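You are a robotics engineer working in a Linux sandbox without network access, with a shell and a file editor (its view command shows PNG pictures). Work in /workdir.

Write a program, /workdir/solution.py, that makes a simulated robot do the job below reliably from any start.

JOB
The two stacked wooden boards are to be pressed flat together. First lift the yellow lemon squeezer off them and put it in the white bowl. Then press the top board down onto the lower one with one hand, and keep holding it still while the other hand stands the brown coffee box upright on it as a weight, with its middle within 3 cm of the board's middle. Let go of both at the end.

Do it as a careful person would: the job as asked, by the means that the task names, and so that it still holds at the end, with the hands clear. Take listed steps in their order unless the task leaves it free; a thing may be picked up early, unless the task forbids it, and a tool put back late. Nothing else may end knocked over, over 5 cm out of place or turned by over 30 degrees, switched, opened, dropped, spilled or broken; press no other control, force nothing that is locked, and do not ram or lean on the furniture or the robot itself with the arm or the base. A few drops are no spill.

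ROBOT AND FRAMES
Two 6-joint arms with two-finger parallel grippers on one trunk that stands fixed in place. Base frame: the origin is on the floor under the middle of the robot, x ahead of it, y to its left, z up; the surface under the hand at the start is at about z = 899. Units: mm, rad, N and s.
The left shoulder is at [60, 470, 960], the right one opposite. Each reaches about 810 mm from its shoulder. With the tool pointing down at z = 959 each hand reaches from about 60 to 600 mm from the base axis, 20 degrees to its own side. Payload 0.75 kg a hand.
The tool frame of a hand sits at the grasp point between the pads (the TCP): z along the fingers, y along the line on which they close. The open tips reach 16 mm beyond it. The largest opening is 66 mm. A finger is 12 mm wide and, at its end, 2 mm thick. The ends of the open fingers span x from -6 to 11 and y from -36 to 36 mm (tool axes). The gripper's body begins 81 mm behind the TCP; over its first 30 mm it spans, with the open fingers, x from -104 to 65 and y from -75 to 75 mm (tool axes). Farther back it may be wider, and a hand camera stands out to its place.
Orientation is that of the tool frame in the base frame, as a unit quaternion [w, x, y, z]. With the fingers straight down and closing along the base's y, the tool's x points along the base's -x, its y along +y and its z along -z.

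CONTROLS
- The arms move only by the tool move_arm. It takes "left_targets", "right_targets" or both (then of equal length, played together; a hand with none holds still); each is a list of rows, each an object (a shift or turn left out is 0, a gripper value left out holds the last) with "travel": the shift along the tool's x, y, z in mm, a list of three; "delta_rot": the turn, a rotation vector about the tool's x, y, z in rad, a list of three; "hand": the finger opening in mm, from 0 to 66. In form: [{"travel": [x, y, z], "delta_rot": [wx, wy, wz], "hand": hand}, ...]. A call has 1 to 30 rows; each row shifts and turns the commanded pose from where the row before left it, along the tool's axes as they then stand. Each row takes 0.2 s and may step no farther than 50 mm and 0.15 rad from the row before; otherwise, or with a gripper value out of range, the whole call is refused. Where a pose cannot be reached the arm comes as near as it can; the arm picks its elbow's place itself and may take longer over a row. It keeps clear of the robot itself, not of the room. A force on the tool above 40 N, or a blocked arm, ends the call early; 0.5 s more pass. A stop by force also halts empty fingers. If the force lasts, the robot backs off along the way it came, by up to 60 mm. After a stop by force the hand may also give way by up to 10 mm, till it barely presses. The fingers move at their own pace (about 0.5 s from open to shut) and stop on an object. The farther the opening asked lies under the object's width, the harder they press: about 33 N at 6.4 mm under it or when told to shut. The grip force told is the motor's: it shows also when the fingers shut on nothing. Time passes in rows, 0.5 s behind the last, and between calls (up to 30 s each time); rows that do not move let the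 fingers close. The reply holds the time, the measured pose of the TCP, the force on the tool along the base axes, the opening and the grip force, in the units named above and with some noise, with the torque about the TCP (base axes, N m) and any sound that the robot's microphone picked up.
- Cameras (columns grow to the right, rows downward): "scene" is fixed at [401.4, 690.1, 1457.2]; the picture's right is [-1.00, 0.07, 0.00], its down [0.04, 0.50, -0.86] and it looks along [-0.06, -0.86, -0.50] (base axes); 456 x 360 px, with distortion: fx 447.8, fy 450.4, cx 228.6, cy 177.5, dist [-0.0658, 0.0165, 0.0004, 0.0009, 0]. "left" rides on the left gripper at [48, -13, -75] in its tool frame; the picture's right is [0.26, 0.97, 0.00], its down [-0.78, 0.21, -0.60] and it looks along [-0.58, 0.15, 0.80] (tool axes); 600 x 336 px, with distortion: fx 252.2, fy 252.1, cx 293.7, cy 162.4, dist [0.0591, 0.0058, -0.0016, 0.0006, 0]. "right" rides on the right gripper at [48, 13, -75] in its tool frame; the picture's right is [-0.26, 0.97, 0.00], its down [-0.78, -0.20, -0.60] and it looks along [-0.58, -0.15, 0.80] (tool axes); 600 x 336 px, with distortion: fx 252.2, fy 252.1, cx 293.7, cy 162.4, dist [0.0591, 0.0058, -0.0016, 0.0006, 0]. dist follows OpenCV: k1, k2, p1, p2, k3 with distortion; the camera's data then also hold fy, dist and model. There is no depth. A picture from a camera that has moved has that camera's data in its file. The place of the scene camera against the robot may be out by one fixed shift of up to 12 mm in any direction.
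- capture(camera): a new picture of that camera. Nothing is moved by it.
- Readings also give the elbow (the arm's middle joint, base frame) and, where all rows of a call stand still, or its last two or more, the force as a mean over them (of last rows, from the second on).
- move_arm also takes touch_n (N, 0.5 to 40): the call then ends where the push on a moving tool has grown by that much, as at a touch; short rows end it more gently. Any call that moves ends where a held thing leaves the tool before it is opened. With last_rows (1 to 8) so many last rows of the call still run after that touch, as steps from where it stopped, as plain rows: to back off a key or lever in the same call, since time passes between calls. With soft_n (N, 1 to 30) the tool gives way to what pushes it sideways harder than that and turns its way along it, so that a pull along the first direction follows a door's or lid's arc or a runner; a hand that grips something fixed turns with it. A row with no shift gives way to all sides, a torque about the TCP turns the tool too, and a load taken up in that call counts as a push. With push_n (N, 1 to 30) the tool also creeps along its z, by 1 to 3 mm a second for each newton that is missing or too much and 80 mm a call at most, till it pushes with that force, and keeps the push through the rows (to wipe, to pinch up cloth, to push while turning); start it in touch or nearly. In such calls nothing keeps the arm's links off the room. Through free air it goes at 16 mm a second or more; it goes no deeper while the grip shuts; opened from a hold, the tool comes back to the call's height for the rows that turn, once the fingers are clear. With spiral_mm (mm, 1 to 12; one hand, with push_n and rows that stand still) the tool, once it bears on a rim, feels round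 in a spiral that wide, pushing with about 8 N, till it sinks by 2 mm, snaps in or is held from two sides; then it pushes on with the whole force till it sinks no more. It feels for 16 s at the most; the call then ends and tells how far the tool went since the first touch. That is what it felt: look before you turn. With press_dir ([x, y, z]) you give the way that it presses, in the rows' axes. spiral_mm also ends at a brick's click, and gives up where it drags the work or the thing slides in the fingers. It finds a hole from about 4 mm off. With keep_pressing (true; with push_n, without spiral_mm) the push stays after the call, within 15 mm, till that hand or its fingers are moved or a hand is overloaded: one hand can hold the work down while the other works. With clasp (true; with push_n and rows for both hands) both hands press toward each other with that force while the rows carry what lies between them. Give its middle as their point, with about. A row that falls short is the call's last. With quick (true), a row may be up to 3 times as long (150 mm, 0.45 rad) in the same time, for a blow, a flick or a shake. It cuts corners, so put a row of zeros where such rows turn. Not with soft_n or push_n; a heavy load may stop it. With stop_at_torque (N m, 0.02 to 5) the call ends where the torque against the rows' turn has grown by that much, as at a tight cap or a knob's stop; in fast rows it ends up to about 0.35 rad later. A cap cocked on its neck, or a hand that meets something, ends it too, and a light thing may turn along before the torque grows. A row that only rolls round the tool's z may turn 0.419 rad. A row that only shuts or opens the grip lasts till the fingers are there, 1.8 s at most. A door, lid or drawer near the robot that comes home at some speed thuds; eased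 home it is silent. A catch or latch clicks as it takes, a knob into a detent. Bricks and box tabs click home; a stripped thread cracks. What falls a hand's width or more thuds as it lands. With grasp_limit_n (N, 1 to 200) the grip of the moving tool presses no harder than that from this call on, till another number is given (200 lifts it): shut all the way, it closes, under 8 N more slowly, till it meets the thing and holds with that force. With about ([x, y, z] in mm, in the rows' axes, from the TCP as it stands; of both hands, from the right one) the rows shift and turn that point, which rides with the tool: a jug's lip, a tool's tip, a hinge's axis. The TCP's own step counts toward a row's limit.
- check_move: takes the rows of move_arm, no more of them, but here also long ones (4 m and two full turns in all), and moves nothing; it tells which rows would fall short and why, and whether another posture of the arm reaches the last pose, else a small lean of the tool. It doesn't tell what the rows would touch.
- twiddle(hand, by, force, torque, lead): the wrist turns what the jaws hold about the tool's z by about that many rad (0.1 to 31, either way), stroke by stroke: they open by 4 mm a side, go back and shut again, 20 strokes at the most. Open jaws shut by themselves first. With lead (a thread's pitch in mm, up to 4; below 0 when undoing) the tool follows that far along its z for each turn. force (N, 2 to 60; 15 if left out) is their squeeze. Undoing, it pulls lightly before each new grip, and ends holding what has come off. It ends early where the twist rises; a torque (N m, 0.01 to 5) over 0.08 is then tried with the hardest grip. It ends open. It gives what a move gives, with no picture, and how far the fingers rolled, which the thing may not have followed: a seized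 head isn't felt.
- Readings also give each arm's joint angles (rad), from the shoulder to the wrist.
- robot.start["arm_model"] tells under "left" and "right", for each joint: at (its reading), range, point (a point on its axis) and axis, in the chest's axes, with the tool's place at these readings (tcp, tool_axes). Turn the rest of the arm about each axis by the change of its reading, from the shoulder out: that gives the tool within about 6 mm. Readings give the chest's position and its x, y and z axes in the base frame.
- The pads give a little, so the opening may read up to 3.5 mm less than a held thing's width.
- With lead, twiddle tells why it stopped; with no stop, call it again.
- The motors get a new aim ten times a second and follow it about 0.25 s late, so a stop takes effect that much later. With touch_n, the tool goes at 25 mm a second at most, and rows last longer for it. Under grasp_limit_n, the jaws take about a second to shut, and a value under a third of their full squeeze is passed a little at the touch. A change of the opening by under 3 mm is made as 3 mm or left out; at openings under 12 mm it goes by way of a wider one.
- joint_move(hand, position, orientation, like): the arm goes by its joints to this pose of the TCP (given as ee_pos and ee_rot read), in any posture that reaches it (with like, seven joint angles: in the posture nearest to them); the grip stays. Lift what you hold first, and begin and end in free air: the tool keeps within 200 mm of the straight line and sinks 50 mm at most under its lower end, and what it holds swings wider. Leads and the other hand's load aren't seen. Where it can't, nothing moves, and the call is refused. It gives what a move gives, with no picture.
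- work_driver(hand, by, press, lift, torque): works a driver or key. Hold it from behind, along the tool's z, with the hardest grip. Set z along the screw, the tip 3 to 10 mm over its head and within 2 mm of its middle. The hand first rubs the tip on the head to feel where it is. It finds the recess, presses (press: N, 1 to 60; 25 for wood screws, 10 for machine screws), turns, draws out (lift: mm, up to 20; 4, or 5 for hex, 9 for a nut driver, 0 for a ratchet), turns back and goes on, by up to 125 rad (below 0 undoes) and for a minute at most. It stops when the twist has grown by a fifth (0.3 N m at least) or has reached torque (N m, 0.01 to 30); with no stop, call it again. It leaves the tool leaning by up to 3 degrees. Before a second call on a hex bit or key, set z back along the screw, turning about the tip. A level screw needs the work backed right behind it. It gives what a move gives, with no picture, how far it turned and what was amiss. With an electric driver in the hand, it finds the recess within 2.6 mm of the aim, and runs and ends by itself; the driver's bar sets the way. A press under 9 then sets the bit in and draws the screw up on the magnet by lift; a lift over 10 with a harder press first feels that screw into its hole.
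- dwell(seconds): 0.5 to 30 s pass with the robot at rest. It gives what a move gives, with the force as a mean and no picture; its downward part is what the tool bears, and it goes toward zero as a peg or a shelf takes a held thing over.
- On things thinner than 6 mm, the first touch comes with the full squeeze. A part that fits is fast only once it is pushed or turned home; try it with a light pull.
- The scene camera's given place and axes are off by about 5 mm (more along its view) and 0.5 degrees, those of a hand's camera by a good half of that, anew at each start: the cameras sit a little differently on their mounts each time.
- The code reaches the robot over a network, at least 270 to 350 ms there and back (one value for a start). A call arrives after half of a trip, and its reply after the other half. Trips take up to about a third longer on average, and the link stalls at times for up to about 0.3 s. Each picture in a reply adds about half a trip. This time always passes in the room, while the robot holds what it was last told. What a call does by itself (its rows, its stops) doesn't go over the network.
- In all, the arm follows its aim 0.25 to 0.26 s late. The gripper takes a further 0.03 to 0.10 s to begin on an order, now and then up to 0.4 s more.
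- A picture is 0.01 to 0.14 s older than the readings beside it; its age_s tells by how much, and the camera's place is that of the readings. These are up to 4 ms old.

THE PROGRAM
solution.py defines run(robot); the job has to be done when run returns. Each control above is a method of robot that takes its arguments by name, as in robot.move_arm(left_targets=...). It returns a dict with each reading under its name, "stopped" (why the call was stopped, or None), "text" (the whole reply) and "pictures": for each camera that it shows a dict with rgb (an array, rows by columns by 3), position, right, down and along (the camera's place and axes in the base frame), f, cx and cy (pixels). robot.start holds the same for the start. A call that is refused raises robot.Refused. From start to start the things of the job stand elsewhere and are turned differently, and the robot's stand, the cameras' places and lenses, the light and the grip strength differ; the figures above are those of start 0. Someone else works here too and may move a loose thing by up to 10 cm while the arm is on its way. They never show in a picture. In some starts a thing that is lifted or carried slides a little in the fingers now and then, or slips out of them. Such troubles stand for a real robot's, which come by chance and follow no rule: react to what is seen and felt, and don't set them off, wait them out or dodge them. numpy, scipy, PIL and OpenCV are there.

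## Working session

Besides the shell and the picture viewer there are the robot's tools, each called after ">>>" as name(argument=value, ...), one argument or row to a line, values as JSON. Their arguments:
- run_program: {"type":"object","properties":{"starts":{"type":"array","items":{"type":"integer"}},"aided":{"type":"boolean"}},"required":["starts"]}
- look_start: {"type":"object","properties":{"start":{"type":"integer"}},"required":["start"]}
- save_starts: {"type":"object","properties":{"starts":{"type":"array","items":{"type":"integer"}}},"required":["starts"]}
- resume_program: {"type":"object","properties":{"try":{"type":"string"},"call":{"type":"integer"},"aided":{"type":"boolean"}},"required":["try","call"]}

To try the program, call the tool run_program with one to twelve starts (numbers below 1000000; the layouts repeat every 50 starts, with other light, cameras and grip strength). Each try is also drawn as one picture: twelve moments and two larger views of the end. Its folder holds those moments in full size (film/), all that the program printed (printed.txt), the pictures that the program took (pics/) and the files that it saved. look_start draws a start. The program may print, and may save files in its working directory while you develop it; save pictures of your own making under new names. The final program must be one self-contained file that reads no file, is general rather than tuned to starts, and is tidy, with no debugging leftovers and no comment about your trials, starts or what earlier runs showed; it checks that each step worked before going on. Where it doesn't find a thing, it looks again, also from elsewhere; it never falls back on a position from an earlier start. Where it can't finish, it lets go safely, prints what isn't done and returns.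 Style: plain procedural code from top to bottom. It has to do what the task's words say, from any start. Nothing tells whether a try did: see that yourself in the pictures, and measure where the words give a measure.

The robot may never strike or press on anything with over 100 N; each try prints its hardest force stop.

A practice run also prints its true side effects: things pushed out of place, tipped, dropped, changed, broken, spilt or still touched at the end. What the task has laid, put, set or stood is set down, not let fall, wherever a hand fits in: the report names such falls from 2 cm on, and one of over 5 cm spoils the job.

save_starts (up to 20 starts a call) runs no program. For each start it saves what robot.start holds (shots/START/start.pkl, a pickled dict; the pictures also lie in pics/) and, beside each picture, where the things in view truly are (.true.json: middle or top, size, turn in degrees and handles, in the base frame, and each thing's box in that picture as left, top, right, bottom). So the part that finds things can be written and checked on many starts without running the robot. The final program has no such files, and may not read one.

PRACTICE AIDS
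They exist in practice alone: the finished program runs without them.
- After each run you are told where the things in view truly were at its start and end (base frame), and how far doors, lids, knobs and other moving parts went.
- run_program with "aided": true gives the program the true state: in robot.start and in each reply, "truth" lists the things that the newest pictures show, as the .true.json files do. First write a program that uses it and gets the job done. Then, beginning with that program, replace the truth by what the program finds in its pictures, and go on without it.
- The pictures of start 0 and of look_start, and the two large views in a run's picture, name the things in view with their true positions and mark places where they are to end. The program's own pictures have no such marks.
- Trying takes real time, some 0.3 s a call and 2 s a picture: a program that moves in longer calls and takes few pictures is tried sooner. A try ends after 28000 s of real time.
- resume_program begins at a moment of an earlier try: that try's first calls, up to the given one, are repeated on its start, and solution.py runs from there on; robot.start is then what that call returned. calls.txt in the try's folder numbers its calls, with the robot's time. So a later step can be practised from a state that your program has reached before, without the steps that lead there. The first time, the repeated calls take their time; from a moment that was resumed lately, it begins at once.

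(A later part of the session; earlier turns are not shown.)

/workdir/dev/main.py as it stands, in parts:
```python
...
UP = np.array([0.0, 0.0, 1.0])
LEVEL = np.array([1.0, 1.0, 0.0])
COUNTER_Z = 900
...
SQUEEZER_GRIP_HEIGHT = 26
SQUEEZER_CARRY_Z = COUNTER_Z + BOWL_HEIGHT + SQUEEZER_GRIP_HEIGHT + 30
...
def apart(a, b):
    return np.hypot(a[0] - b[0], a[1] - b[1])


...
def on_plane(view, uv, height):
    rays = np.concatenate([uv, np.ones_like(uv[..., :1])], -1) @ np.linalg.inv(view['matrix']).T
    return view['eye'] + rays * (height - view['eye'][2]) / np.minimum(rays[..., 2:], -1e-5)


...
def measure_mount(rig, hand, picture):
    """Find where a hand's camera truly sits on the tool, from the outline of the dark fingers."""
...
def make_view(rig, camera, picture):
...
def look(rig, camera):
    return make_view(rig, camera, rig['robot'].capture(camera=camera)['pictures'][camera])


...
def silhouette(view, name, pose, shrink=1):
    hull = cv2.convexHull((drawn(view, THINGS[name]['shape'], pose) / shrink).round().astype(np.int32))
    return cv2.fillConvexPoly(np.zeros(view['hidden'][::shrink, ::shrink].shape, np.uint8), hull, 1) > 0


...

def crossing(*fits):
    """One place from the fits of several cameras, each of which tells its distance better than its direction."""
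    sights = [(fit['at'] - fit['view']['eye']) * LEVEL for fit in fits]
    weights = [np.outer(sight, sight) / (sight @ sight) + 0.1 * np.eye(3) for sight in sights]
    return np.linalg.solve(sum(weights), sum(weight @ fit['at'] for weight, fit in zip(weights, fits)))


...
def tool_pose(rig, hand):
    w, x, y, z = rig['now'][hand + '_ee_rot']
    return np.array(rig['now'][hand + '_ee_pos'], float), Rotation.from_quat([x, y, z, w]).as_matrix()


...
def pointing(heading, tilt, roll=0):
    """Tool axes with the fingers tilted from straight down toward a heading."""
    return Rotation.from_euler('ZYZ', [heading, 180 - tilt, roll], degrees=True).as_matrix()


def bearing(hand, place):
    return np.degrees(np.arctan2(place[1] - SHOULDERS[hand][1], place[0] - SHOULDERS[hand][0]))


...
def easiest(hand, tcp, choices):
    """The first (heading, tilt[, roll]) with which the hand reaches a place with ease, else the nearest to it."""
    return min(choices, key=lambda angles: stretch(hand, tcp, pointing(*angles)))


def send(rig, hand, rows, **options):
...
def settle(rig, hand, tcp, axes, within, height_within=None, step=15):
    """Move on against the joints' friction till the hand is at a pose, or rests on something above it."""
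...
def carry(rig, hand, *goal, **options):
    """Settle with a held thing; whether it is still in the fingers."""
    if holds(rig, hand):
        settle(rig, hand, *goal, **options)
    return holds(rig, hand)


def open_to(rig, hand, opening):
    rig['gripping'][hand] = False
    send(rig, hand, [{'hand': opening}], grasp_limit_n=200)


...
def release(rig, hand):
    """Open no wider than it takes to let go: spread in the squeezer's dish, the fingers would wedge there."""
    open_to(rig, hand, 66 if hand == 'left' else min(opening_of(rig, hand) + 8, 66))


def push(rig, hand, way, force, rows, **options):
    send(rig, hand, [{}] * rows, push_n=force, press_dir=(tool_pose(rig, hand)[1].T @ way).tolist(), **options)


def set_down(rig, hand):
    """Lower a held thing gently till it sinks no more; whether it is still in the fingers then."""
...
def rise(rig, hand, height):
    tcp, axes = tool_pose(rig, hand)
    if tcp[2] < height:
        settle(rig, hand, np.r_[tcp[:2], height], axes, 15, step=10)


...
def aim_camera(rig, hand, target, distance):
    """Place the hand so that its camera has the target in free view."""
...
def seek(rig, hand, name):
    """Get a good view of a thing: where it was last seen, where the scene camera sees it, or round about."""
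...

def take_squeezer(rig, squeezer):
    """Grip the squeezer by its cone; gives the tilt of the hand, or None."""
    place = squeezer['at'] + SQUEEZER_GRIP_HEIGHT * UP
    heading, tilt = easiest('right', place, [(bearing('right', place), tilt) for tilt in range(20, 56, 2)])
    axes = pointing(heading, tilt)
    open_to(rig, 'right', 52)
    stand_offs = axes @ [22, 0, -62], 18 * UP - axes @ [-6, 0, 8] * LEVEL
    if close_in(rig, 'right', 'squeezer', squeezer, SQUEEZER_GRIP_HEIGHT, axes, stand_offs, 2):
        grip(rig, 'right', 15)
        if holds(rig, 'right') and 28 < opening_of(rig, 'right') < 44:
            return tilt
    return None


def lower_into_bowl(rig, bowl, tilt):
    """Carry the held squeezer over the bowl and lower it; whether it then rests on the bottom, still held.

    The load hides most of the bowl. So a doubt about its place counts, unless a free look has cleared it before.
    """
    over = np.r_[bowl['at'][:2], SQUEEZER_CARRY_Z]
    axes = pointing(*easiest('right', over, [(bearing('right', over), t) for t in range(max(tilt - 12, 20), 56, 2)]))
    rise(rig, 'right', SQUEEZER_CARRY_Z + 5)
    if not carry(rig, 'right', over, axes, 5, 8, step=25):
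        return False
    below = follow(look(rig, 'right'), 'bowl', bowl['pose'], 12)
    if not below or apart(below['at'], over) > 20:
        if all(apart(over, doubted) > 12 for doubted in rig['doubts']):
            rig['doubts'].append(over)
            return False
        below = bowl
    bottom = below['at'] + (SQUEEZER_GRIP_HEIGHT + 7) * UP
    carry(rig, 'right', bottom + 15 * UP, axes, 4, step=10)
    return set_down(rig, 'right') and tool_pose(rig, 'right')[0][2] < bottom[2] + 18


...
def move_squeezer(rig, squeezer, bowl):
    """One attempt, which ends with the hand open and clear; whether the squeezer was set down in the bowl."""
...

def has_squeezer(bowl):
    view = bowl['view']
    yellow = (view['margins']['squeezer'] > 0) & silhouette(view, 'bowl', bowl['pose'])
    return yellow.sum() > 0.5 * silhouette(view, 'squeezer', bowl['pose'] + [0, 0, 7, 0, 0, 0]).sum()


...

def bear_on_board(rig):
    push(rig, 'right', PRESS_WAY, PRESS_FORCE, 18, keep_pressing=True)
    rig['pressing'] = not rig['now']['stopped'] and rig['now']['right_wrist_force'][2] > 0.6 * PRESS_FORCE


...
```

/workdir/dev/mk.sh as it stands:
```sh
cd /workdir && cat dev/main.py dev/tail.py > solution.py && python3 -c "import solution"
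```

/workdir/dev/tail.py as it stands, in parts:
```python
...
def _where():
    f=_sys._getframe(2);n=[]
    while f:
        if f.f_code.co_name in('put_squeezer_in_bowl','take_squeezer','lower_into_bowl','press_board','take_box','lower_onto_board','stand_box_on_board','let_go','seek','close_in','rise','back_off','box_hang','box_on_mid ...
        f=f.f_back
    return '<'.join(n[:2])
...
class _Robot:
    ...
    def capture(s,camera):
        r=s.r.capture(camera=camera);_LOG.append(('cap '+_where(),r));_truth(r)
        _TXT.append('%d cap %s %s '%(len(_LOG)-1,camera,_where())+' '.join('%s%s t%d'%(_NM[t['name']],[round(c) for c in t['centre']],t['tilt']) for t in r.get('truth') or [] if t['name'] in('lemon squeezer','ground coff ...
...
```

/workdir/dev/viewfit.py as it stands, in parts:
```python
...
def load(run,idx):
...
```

View /tmp/s40.png

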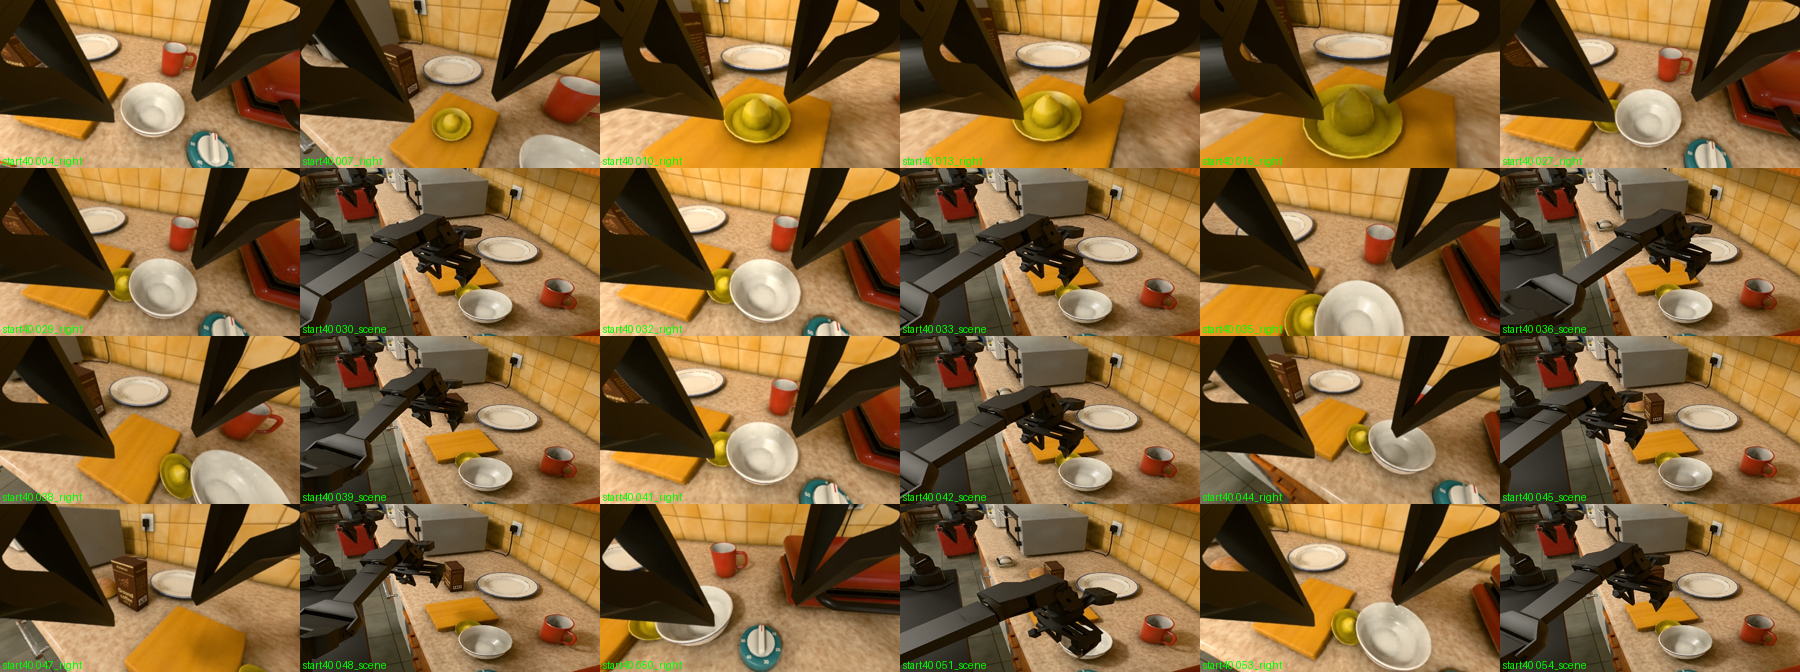

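View /tmp/s32.png

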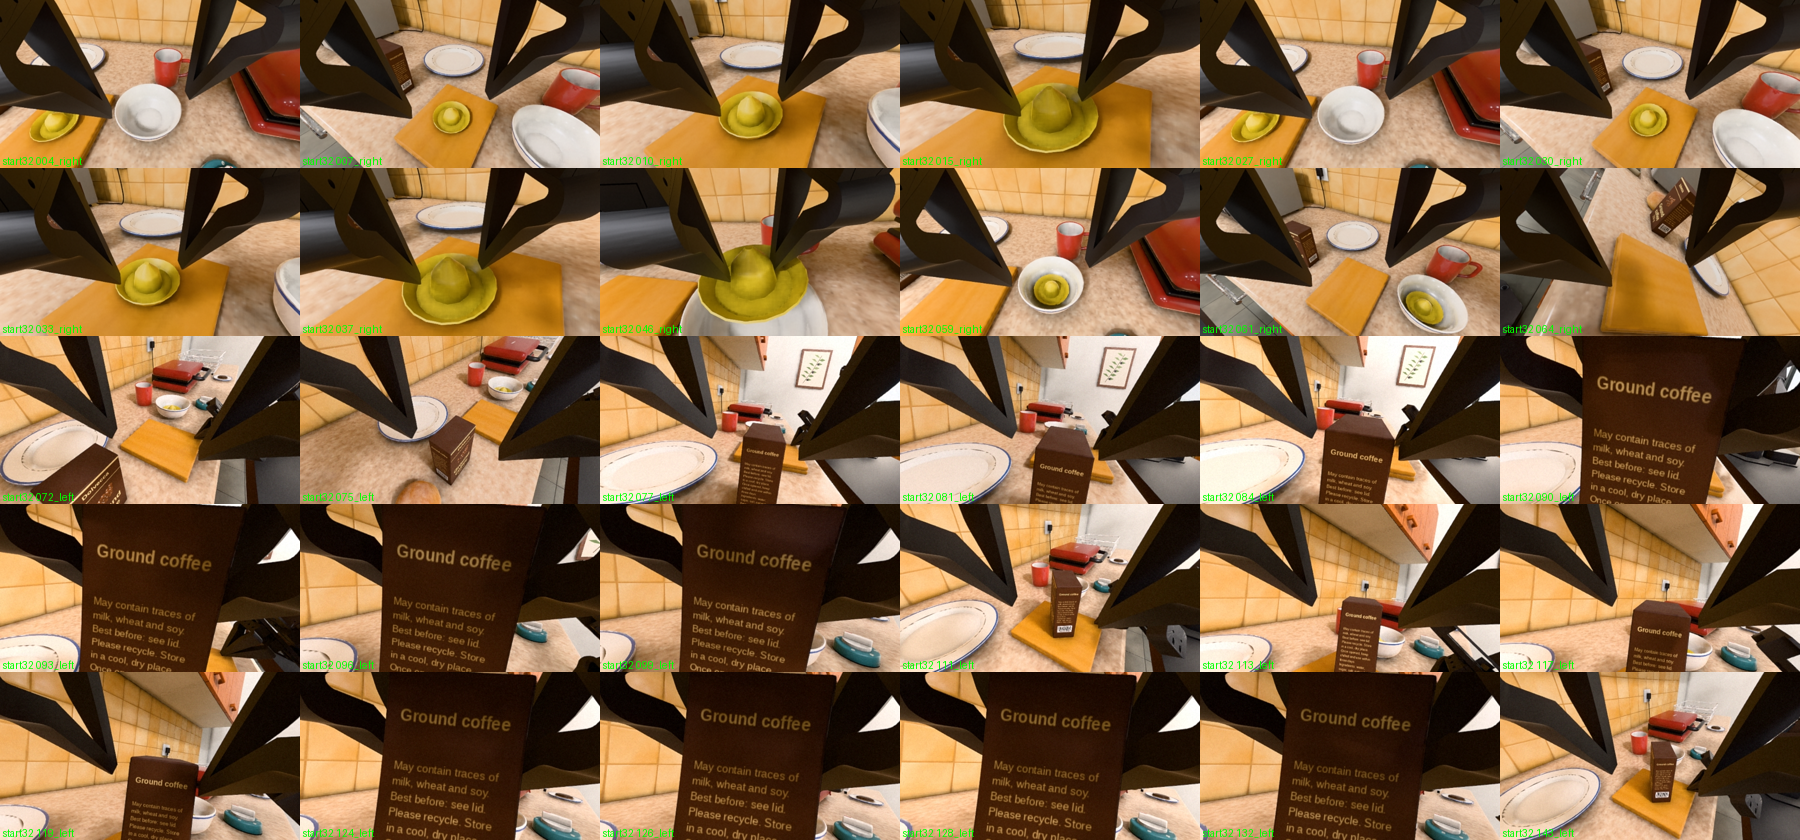

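```bash
cd /workdir && cp dev/main.py dev/main_v4.py && python3 - <<'E'
s=open('dev/main.py').read()

old='''def crossing(*fits):'''
new='''def squeezer_spots(view, near):
    """Where the squeezer's colour lies near a place, at the height of its rim; this serves however it leans."""
    patches = ((view['margins']['squeezer'] > 0) & ~view['hidden']).astype(np.uint8)
    uv = np.argwhere(cv2.morphologyEx(patches, cv2.MORPH_OPEN, np.ones((7, 7))))[:, ::-1]
    spots = on_plane(view, uv, COUNTER_Z + 38)
    for reach in (140, 60):
        spots = spots[apart(spots.T, near) < reach]
        if len(spots) < 400:
            return None
        near = np.median(spots, 0)
    return spots


def crossing(*fits):'''
assert old in s; s=s.replace(old,new)

old='''def push(rig, hand, way, force, rows, **options):
    send(rig, hand, [{}] * rows, push_n=force, press_dir=(tool_pose(rig, hand)[1].T @ way).tolist(), **options)
'''
new='''def push(rig, hand, way, force, rows, shift=(0, 0, 0), **options):
    axes = tool_pose(rig, hand)[1]
    row = {'travel': (axes.T @ shift / rows).tolist()}
    send(rig, hand, [row] * rows, push_n=force, press_dir=(axes.T @ way).tolist(), **options)
'''
assert old in s; s=s.replace(old,new)

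old='''def take_squeezer(rig, squeezer):
    """Grip the squeezer by its cone; gives the tilt of the hand, or None."""
    place = squeezer['at'] + SQUEEZER_GRIP_HEIGHT * UP
    heading, tilt = easiest('right', place, [(bearing('right', place), tilt) for tilt in range(20, 56, 2)])
'''
new='''def steepest(place, least_tilt=20):
    """The heading and the least tilt with which the right hand gets to a place with ease."""
    return easiest('right', place, [(bearing('right', place), tilt) for tilt in range(least_tilt, 56, 2)])


def take_squeezer(rig, squeezer):
    """Grip the squeezer by its cone; gives the tilt of the hand, or None."""
    heading, tilt = steepest(squeezer['at'] + SQUEEZER_GRIP_HEIGHT * UP)
'''
assert old in s; s=s.replace(old,new)
old='''    axes = pointing(*easiest('right', over, [(bearing('right', over), t) for t in range(max(tilt - 12, 20), 56, 2)]))
'''
new='''    axes = pointing(*steepest(over, max(tilt - 12, 20)))
'''
assert old in s; s=s.replace(old,new)

old=s[s.index("def has_squeezer(bowl):"):s.index("def bear_on_board(rig):")]
new='''def draw_onto_board(rig):
    """Hook the shut fingers into the dish of a squeezer that leans beside the board, and draw it onto the board."""
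    middle, hook = rig['places']['board'], rig['places']['squeezer']
    aim_camera(rig, 'right', np.r_[hook[:2], COUNTER_Z + 30], 290)
    axes = pointing(*steepest(np.r_[middle[:2], COUNTER_Z + 45]))
    for height in (110, 70, 45, 30):
        spots = squeezer_spots(look(rig, 'right'), hook)
        if spots is None:
            return False
        rim = spots[apart(spots.T, middle).argmin()]
        way = (middle - rim) * LEVEL / apart(middle, rim)
        hook = rim - 17 * way
        settle(rig, 'right', hook + height * UP - 16 * axes[:, 2], axes, 4, 8)
    open_to(rig, 'right', 0)
    set_down(rig, 'right')
    for _ in range(3):
        push(rig, 'right', -UP, 2, 8)
    push(rig, 'right', -UP, 2, 20, (middle - rim) * LEVEL + 15 * way)
    rig['places']['squeezer'] = tool_pose(rig, 'right')[0]
    rise(rig, 'right', COUNTER_Z + 140)
    open_to(rig, 'right', 66)
    return True


def has_squeezer(bowl):
    view = bowl['view']
    yellow = (view['margins']['squeezer'] > 0) & silhouette(view, 'bowl', bowl['pose'])
    return yellow.sum() > 0.5 * silhouette(view, 'squeezer', bowl['pose'] + [0, 0, 7, 0, 0, 0]).sum()


def put_squeezer_in_bowl(rig):
    """A squeezer that has slipped from the fingers is taken up again and set down, wherever it fell."""
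    bowl = seek(rig, 'right', 'bowl')
    for _ in range(10):
        if not bowl:
            return False
        squeezer = seek(rig, 'right', 'squeezer')
        laid = False
        if squeezer and not 45 < apart(squeezer['at'], bowl['at']) < 105:
            laid = move_squeezer(rig, squeezer, bowl)
        elif has_squeezer(bowl) or not draw_onto_board(rig):
            break
        bowl = seek(rig, 'right', 'bowl')
        if laid and (not bowl or has_squeezer(bowl)):
            return True
    return bool(bowl) and has_squeezer(bowl)


'''
s=s.replace(old,new)
open('dev/main.py','w').write(s)
t=open('dev/tail.py').read()
t=t.replace("'set_down','put_back')","'set_down','put_back','draw_onto_board')")
open('dev/tail.py','w').write(t)
E
cat > dev/fake4.py <<'E'

# staged drops between board and bowl
import random as _rnd, time as _time
_rnd.seed(_time.time());_lib=lower_into_bowl;_drops=[0]
def _tr(rig,tag):
    T={}
    for c in('scene','right'):
        for t in rig['robot'].r.capture(camera=c)['truth']: T[t['name']+('' if t['name']!='wooden board' or t['centre'][2]>912 else '2')]=t
    _TXT.append('     TRUE %s '%tag+' '.join('%s%s t%d'%(n[:6],[round(c) for c in T[n]['centre']],T[n]['tilt']) for n in('lemon squeezer','cereal bowl','wooden board') if n in T))
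def lower_into_bowl(rig,bowl,tilt):
    _drops[0]+=1
    if _drops[0]>NDROP: return _lib(rig,bowl,tilt)
    b=np.array(_TR['bowl']['centre']);w=(np.array(_TR['board']['centre'])-b)*LEVEL;w/=np.linalg.norm(w)
    D=_rnd.uniform(*DRANGE);at=np.r_[(b+D*w)[:2],SQUEEZER_CARRY_Z-5]
    rise(rig,'right',SQUEEZER_CARRY_Z+5)
    if carry(rig,'right',at,pointing(*steepest(at,max(tilt-6,20))),4,8,step=25):
        release(rig,'right');_tr(rig,'drop D=%.0f'%D)
    return False
_dob=draw_onto_board
def draw_onto_board(rig):
    r=_dob(rig);_tr(rig,'drawn %s'%r);return r
def press_board(rig): return False
NDROP=3;DRANGE=(50,115)
E
sh dev/mk.sh && cat dev/fake4.py >> solution.py && export OMP_NUM_THREADS=1 OPENBLAS_NUM_THREADS=1 && python3 - <<'E'
import sys,pickle,json,numpy as np
from PIL import Image
import solution as M
S=pickle.load(open('shots/20/start.pkl','rb'))
d='runs/033_start40/pics/'
def pic(n):
    j=json.load(open(d+n+'.json'));j['rgb']=np.array(Image.open(d+n+'.png').convert('RGB'));return j
rig={'now':S,'mounts':{},'tints':{}}
rig['mounts']['right']=M.measure_mount(rig,'right',pickle.load(open('shots/20/start.pkl','rb'))['pictures']['right'])
M.make_view(rig,'right',pic('000_right'))
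for n in('027','029','032','035','038','041','044','047','050','053'):
    v=M.make_view(rig,'right',pic(n+'_right'));sp=M.squeezer_spots(v,np.array([480,-220,900.]))
    print(n,None if sp is None else (len(sp),np.median(sp,0).round(),sp[M.apart(sp.T,[490,-50]).argmin()].round()))
E
```

```text
027 (548, array([ 447., -163.,  938.]), array([ 501., -131.,  938.]))
029 (2123, array([ 463., -149.,  938.]), array([ 490., -109.,  938.]))
032 (2375, array([ 462., -149.,  938.]), array([ 490., -109.,  938.]))
035 (3823, array([ 470., -140.,  938.]), array([ 483., -108.,  938.]))
038 (4365, array([ 456., -152.,  938.]), array([ 476., -116.,  938.]))
041 (2058, array([ 467., -152.,  938.]), array([ 494., -112.,  938.]))
044 (2140, array([ 450., -154.,  938.]), array([ 472., -115.,  938.]))
047 None
050 None
053 (2983, array([ 457., -149.,  938.]), array([ 481., -113.,  938.]))
```

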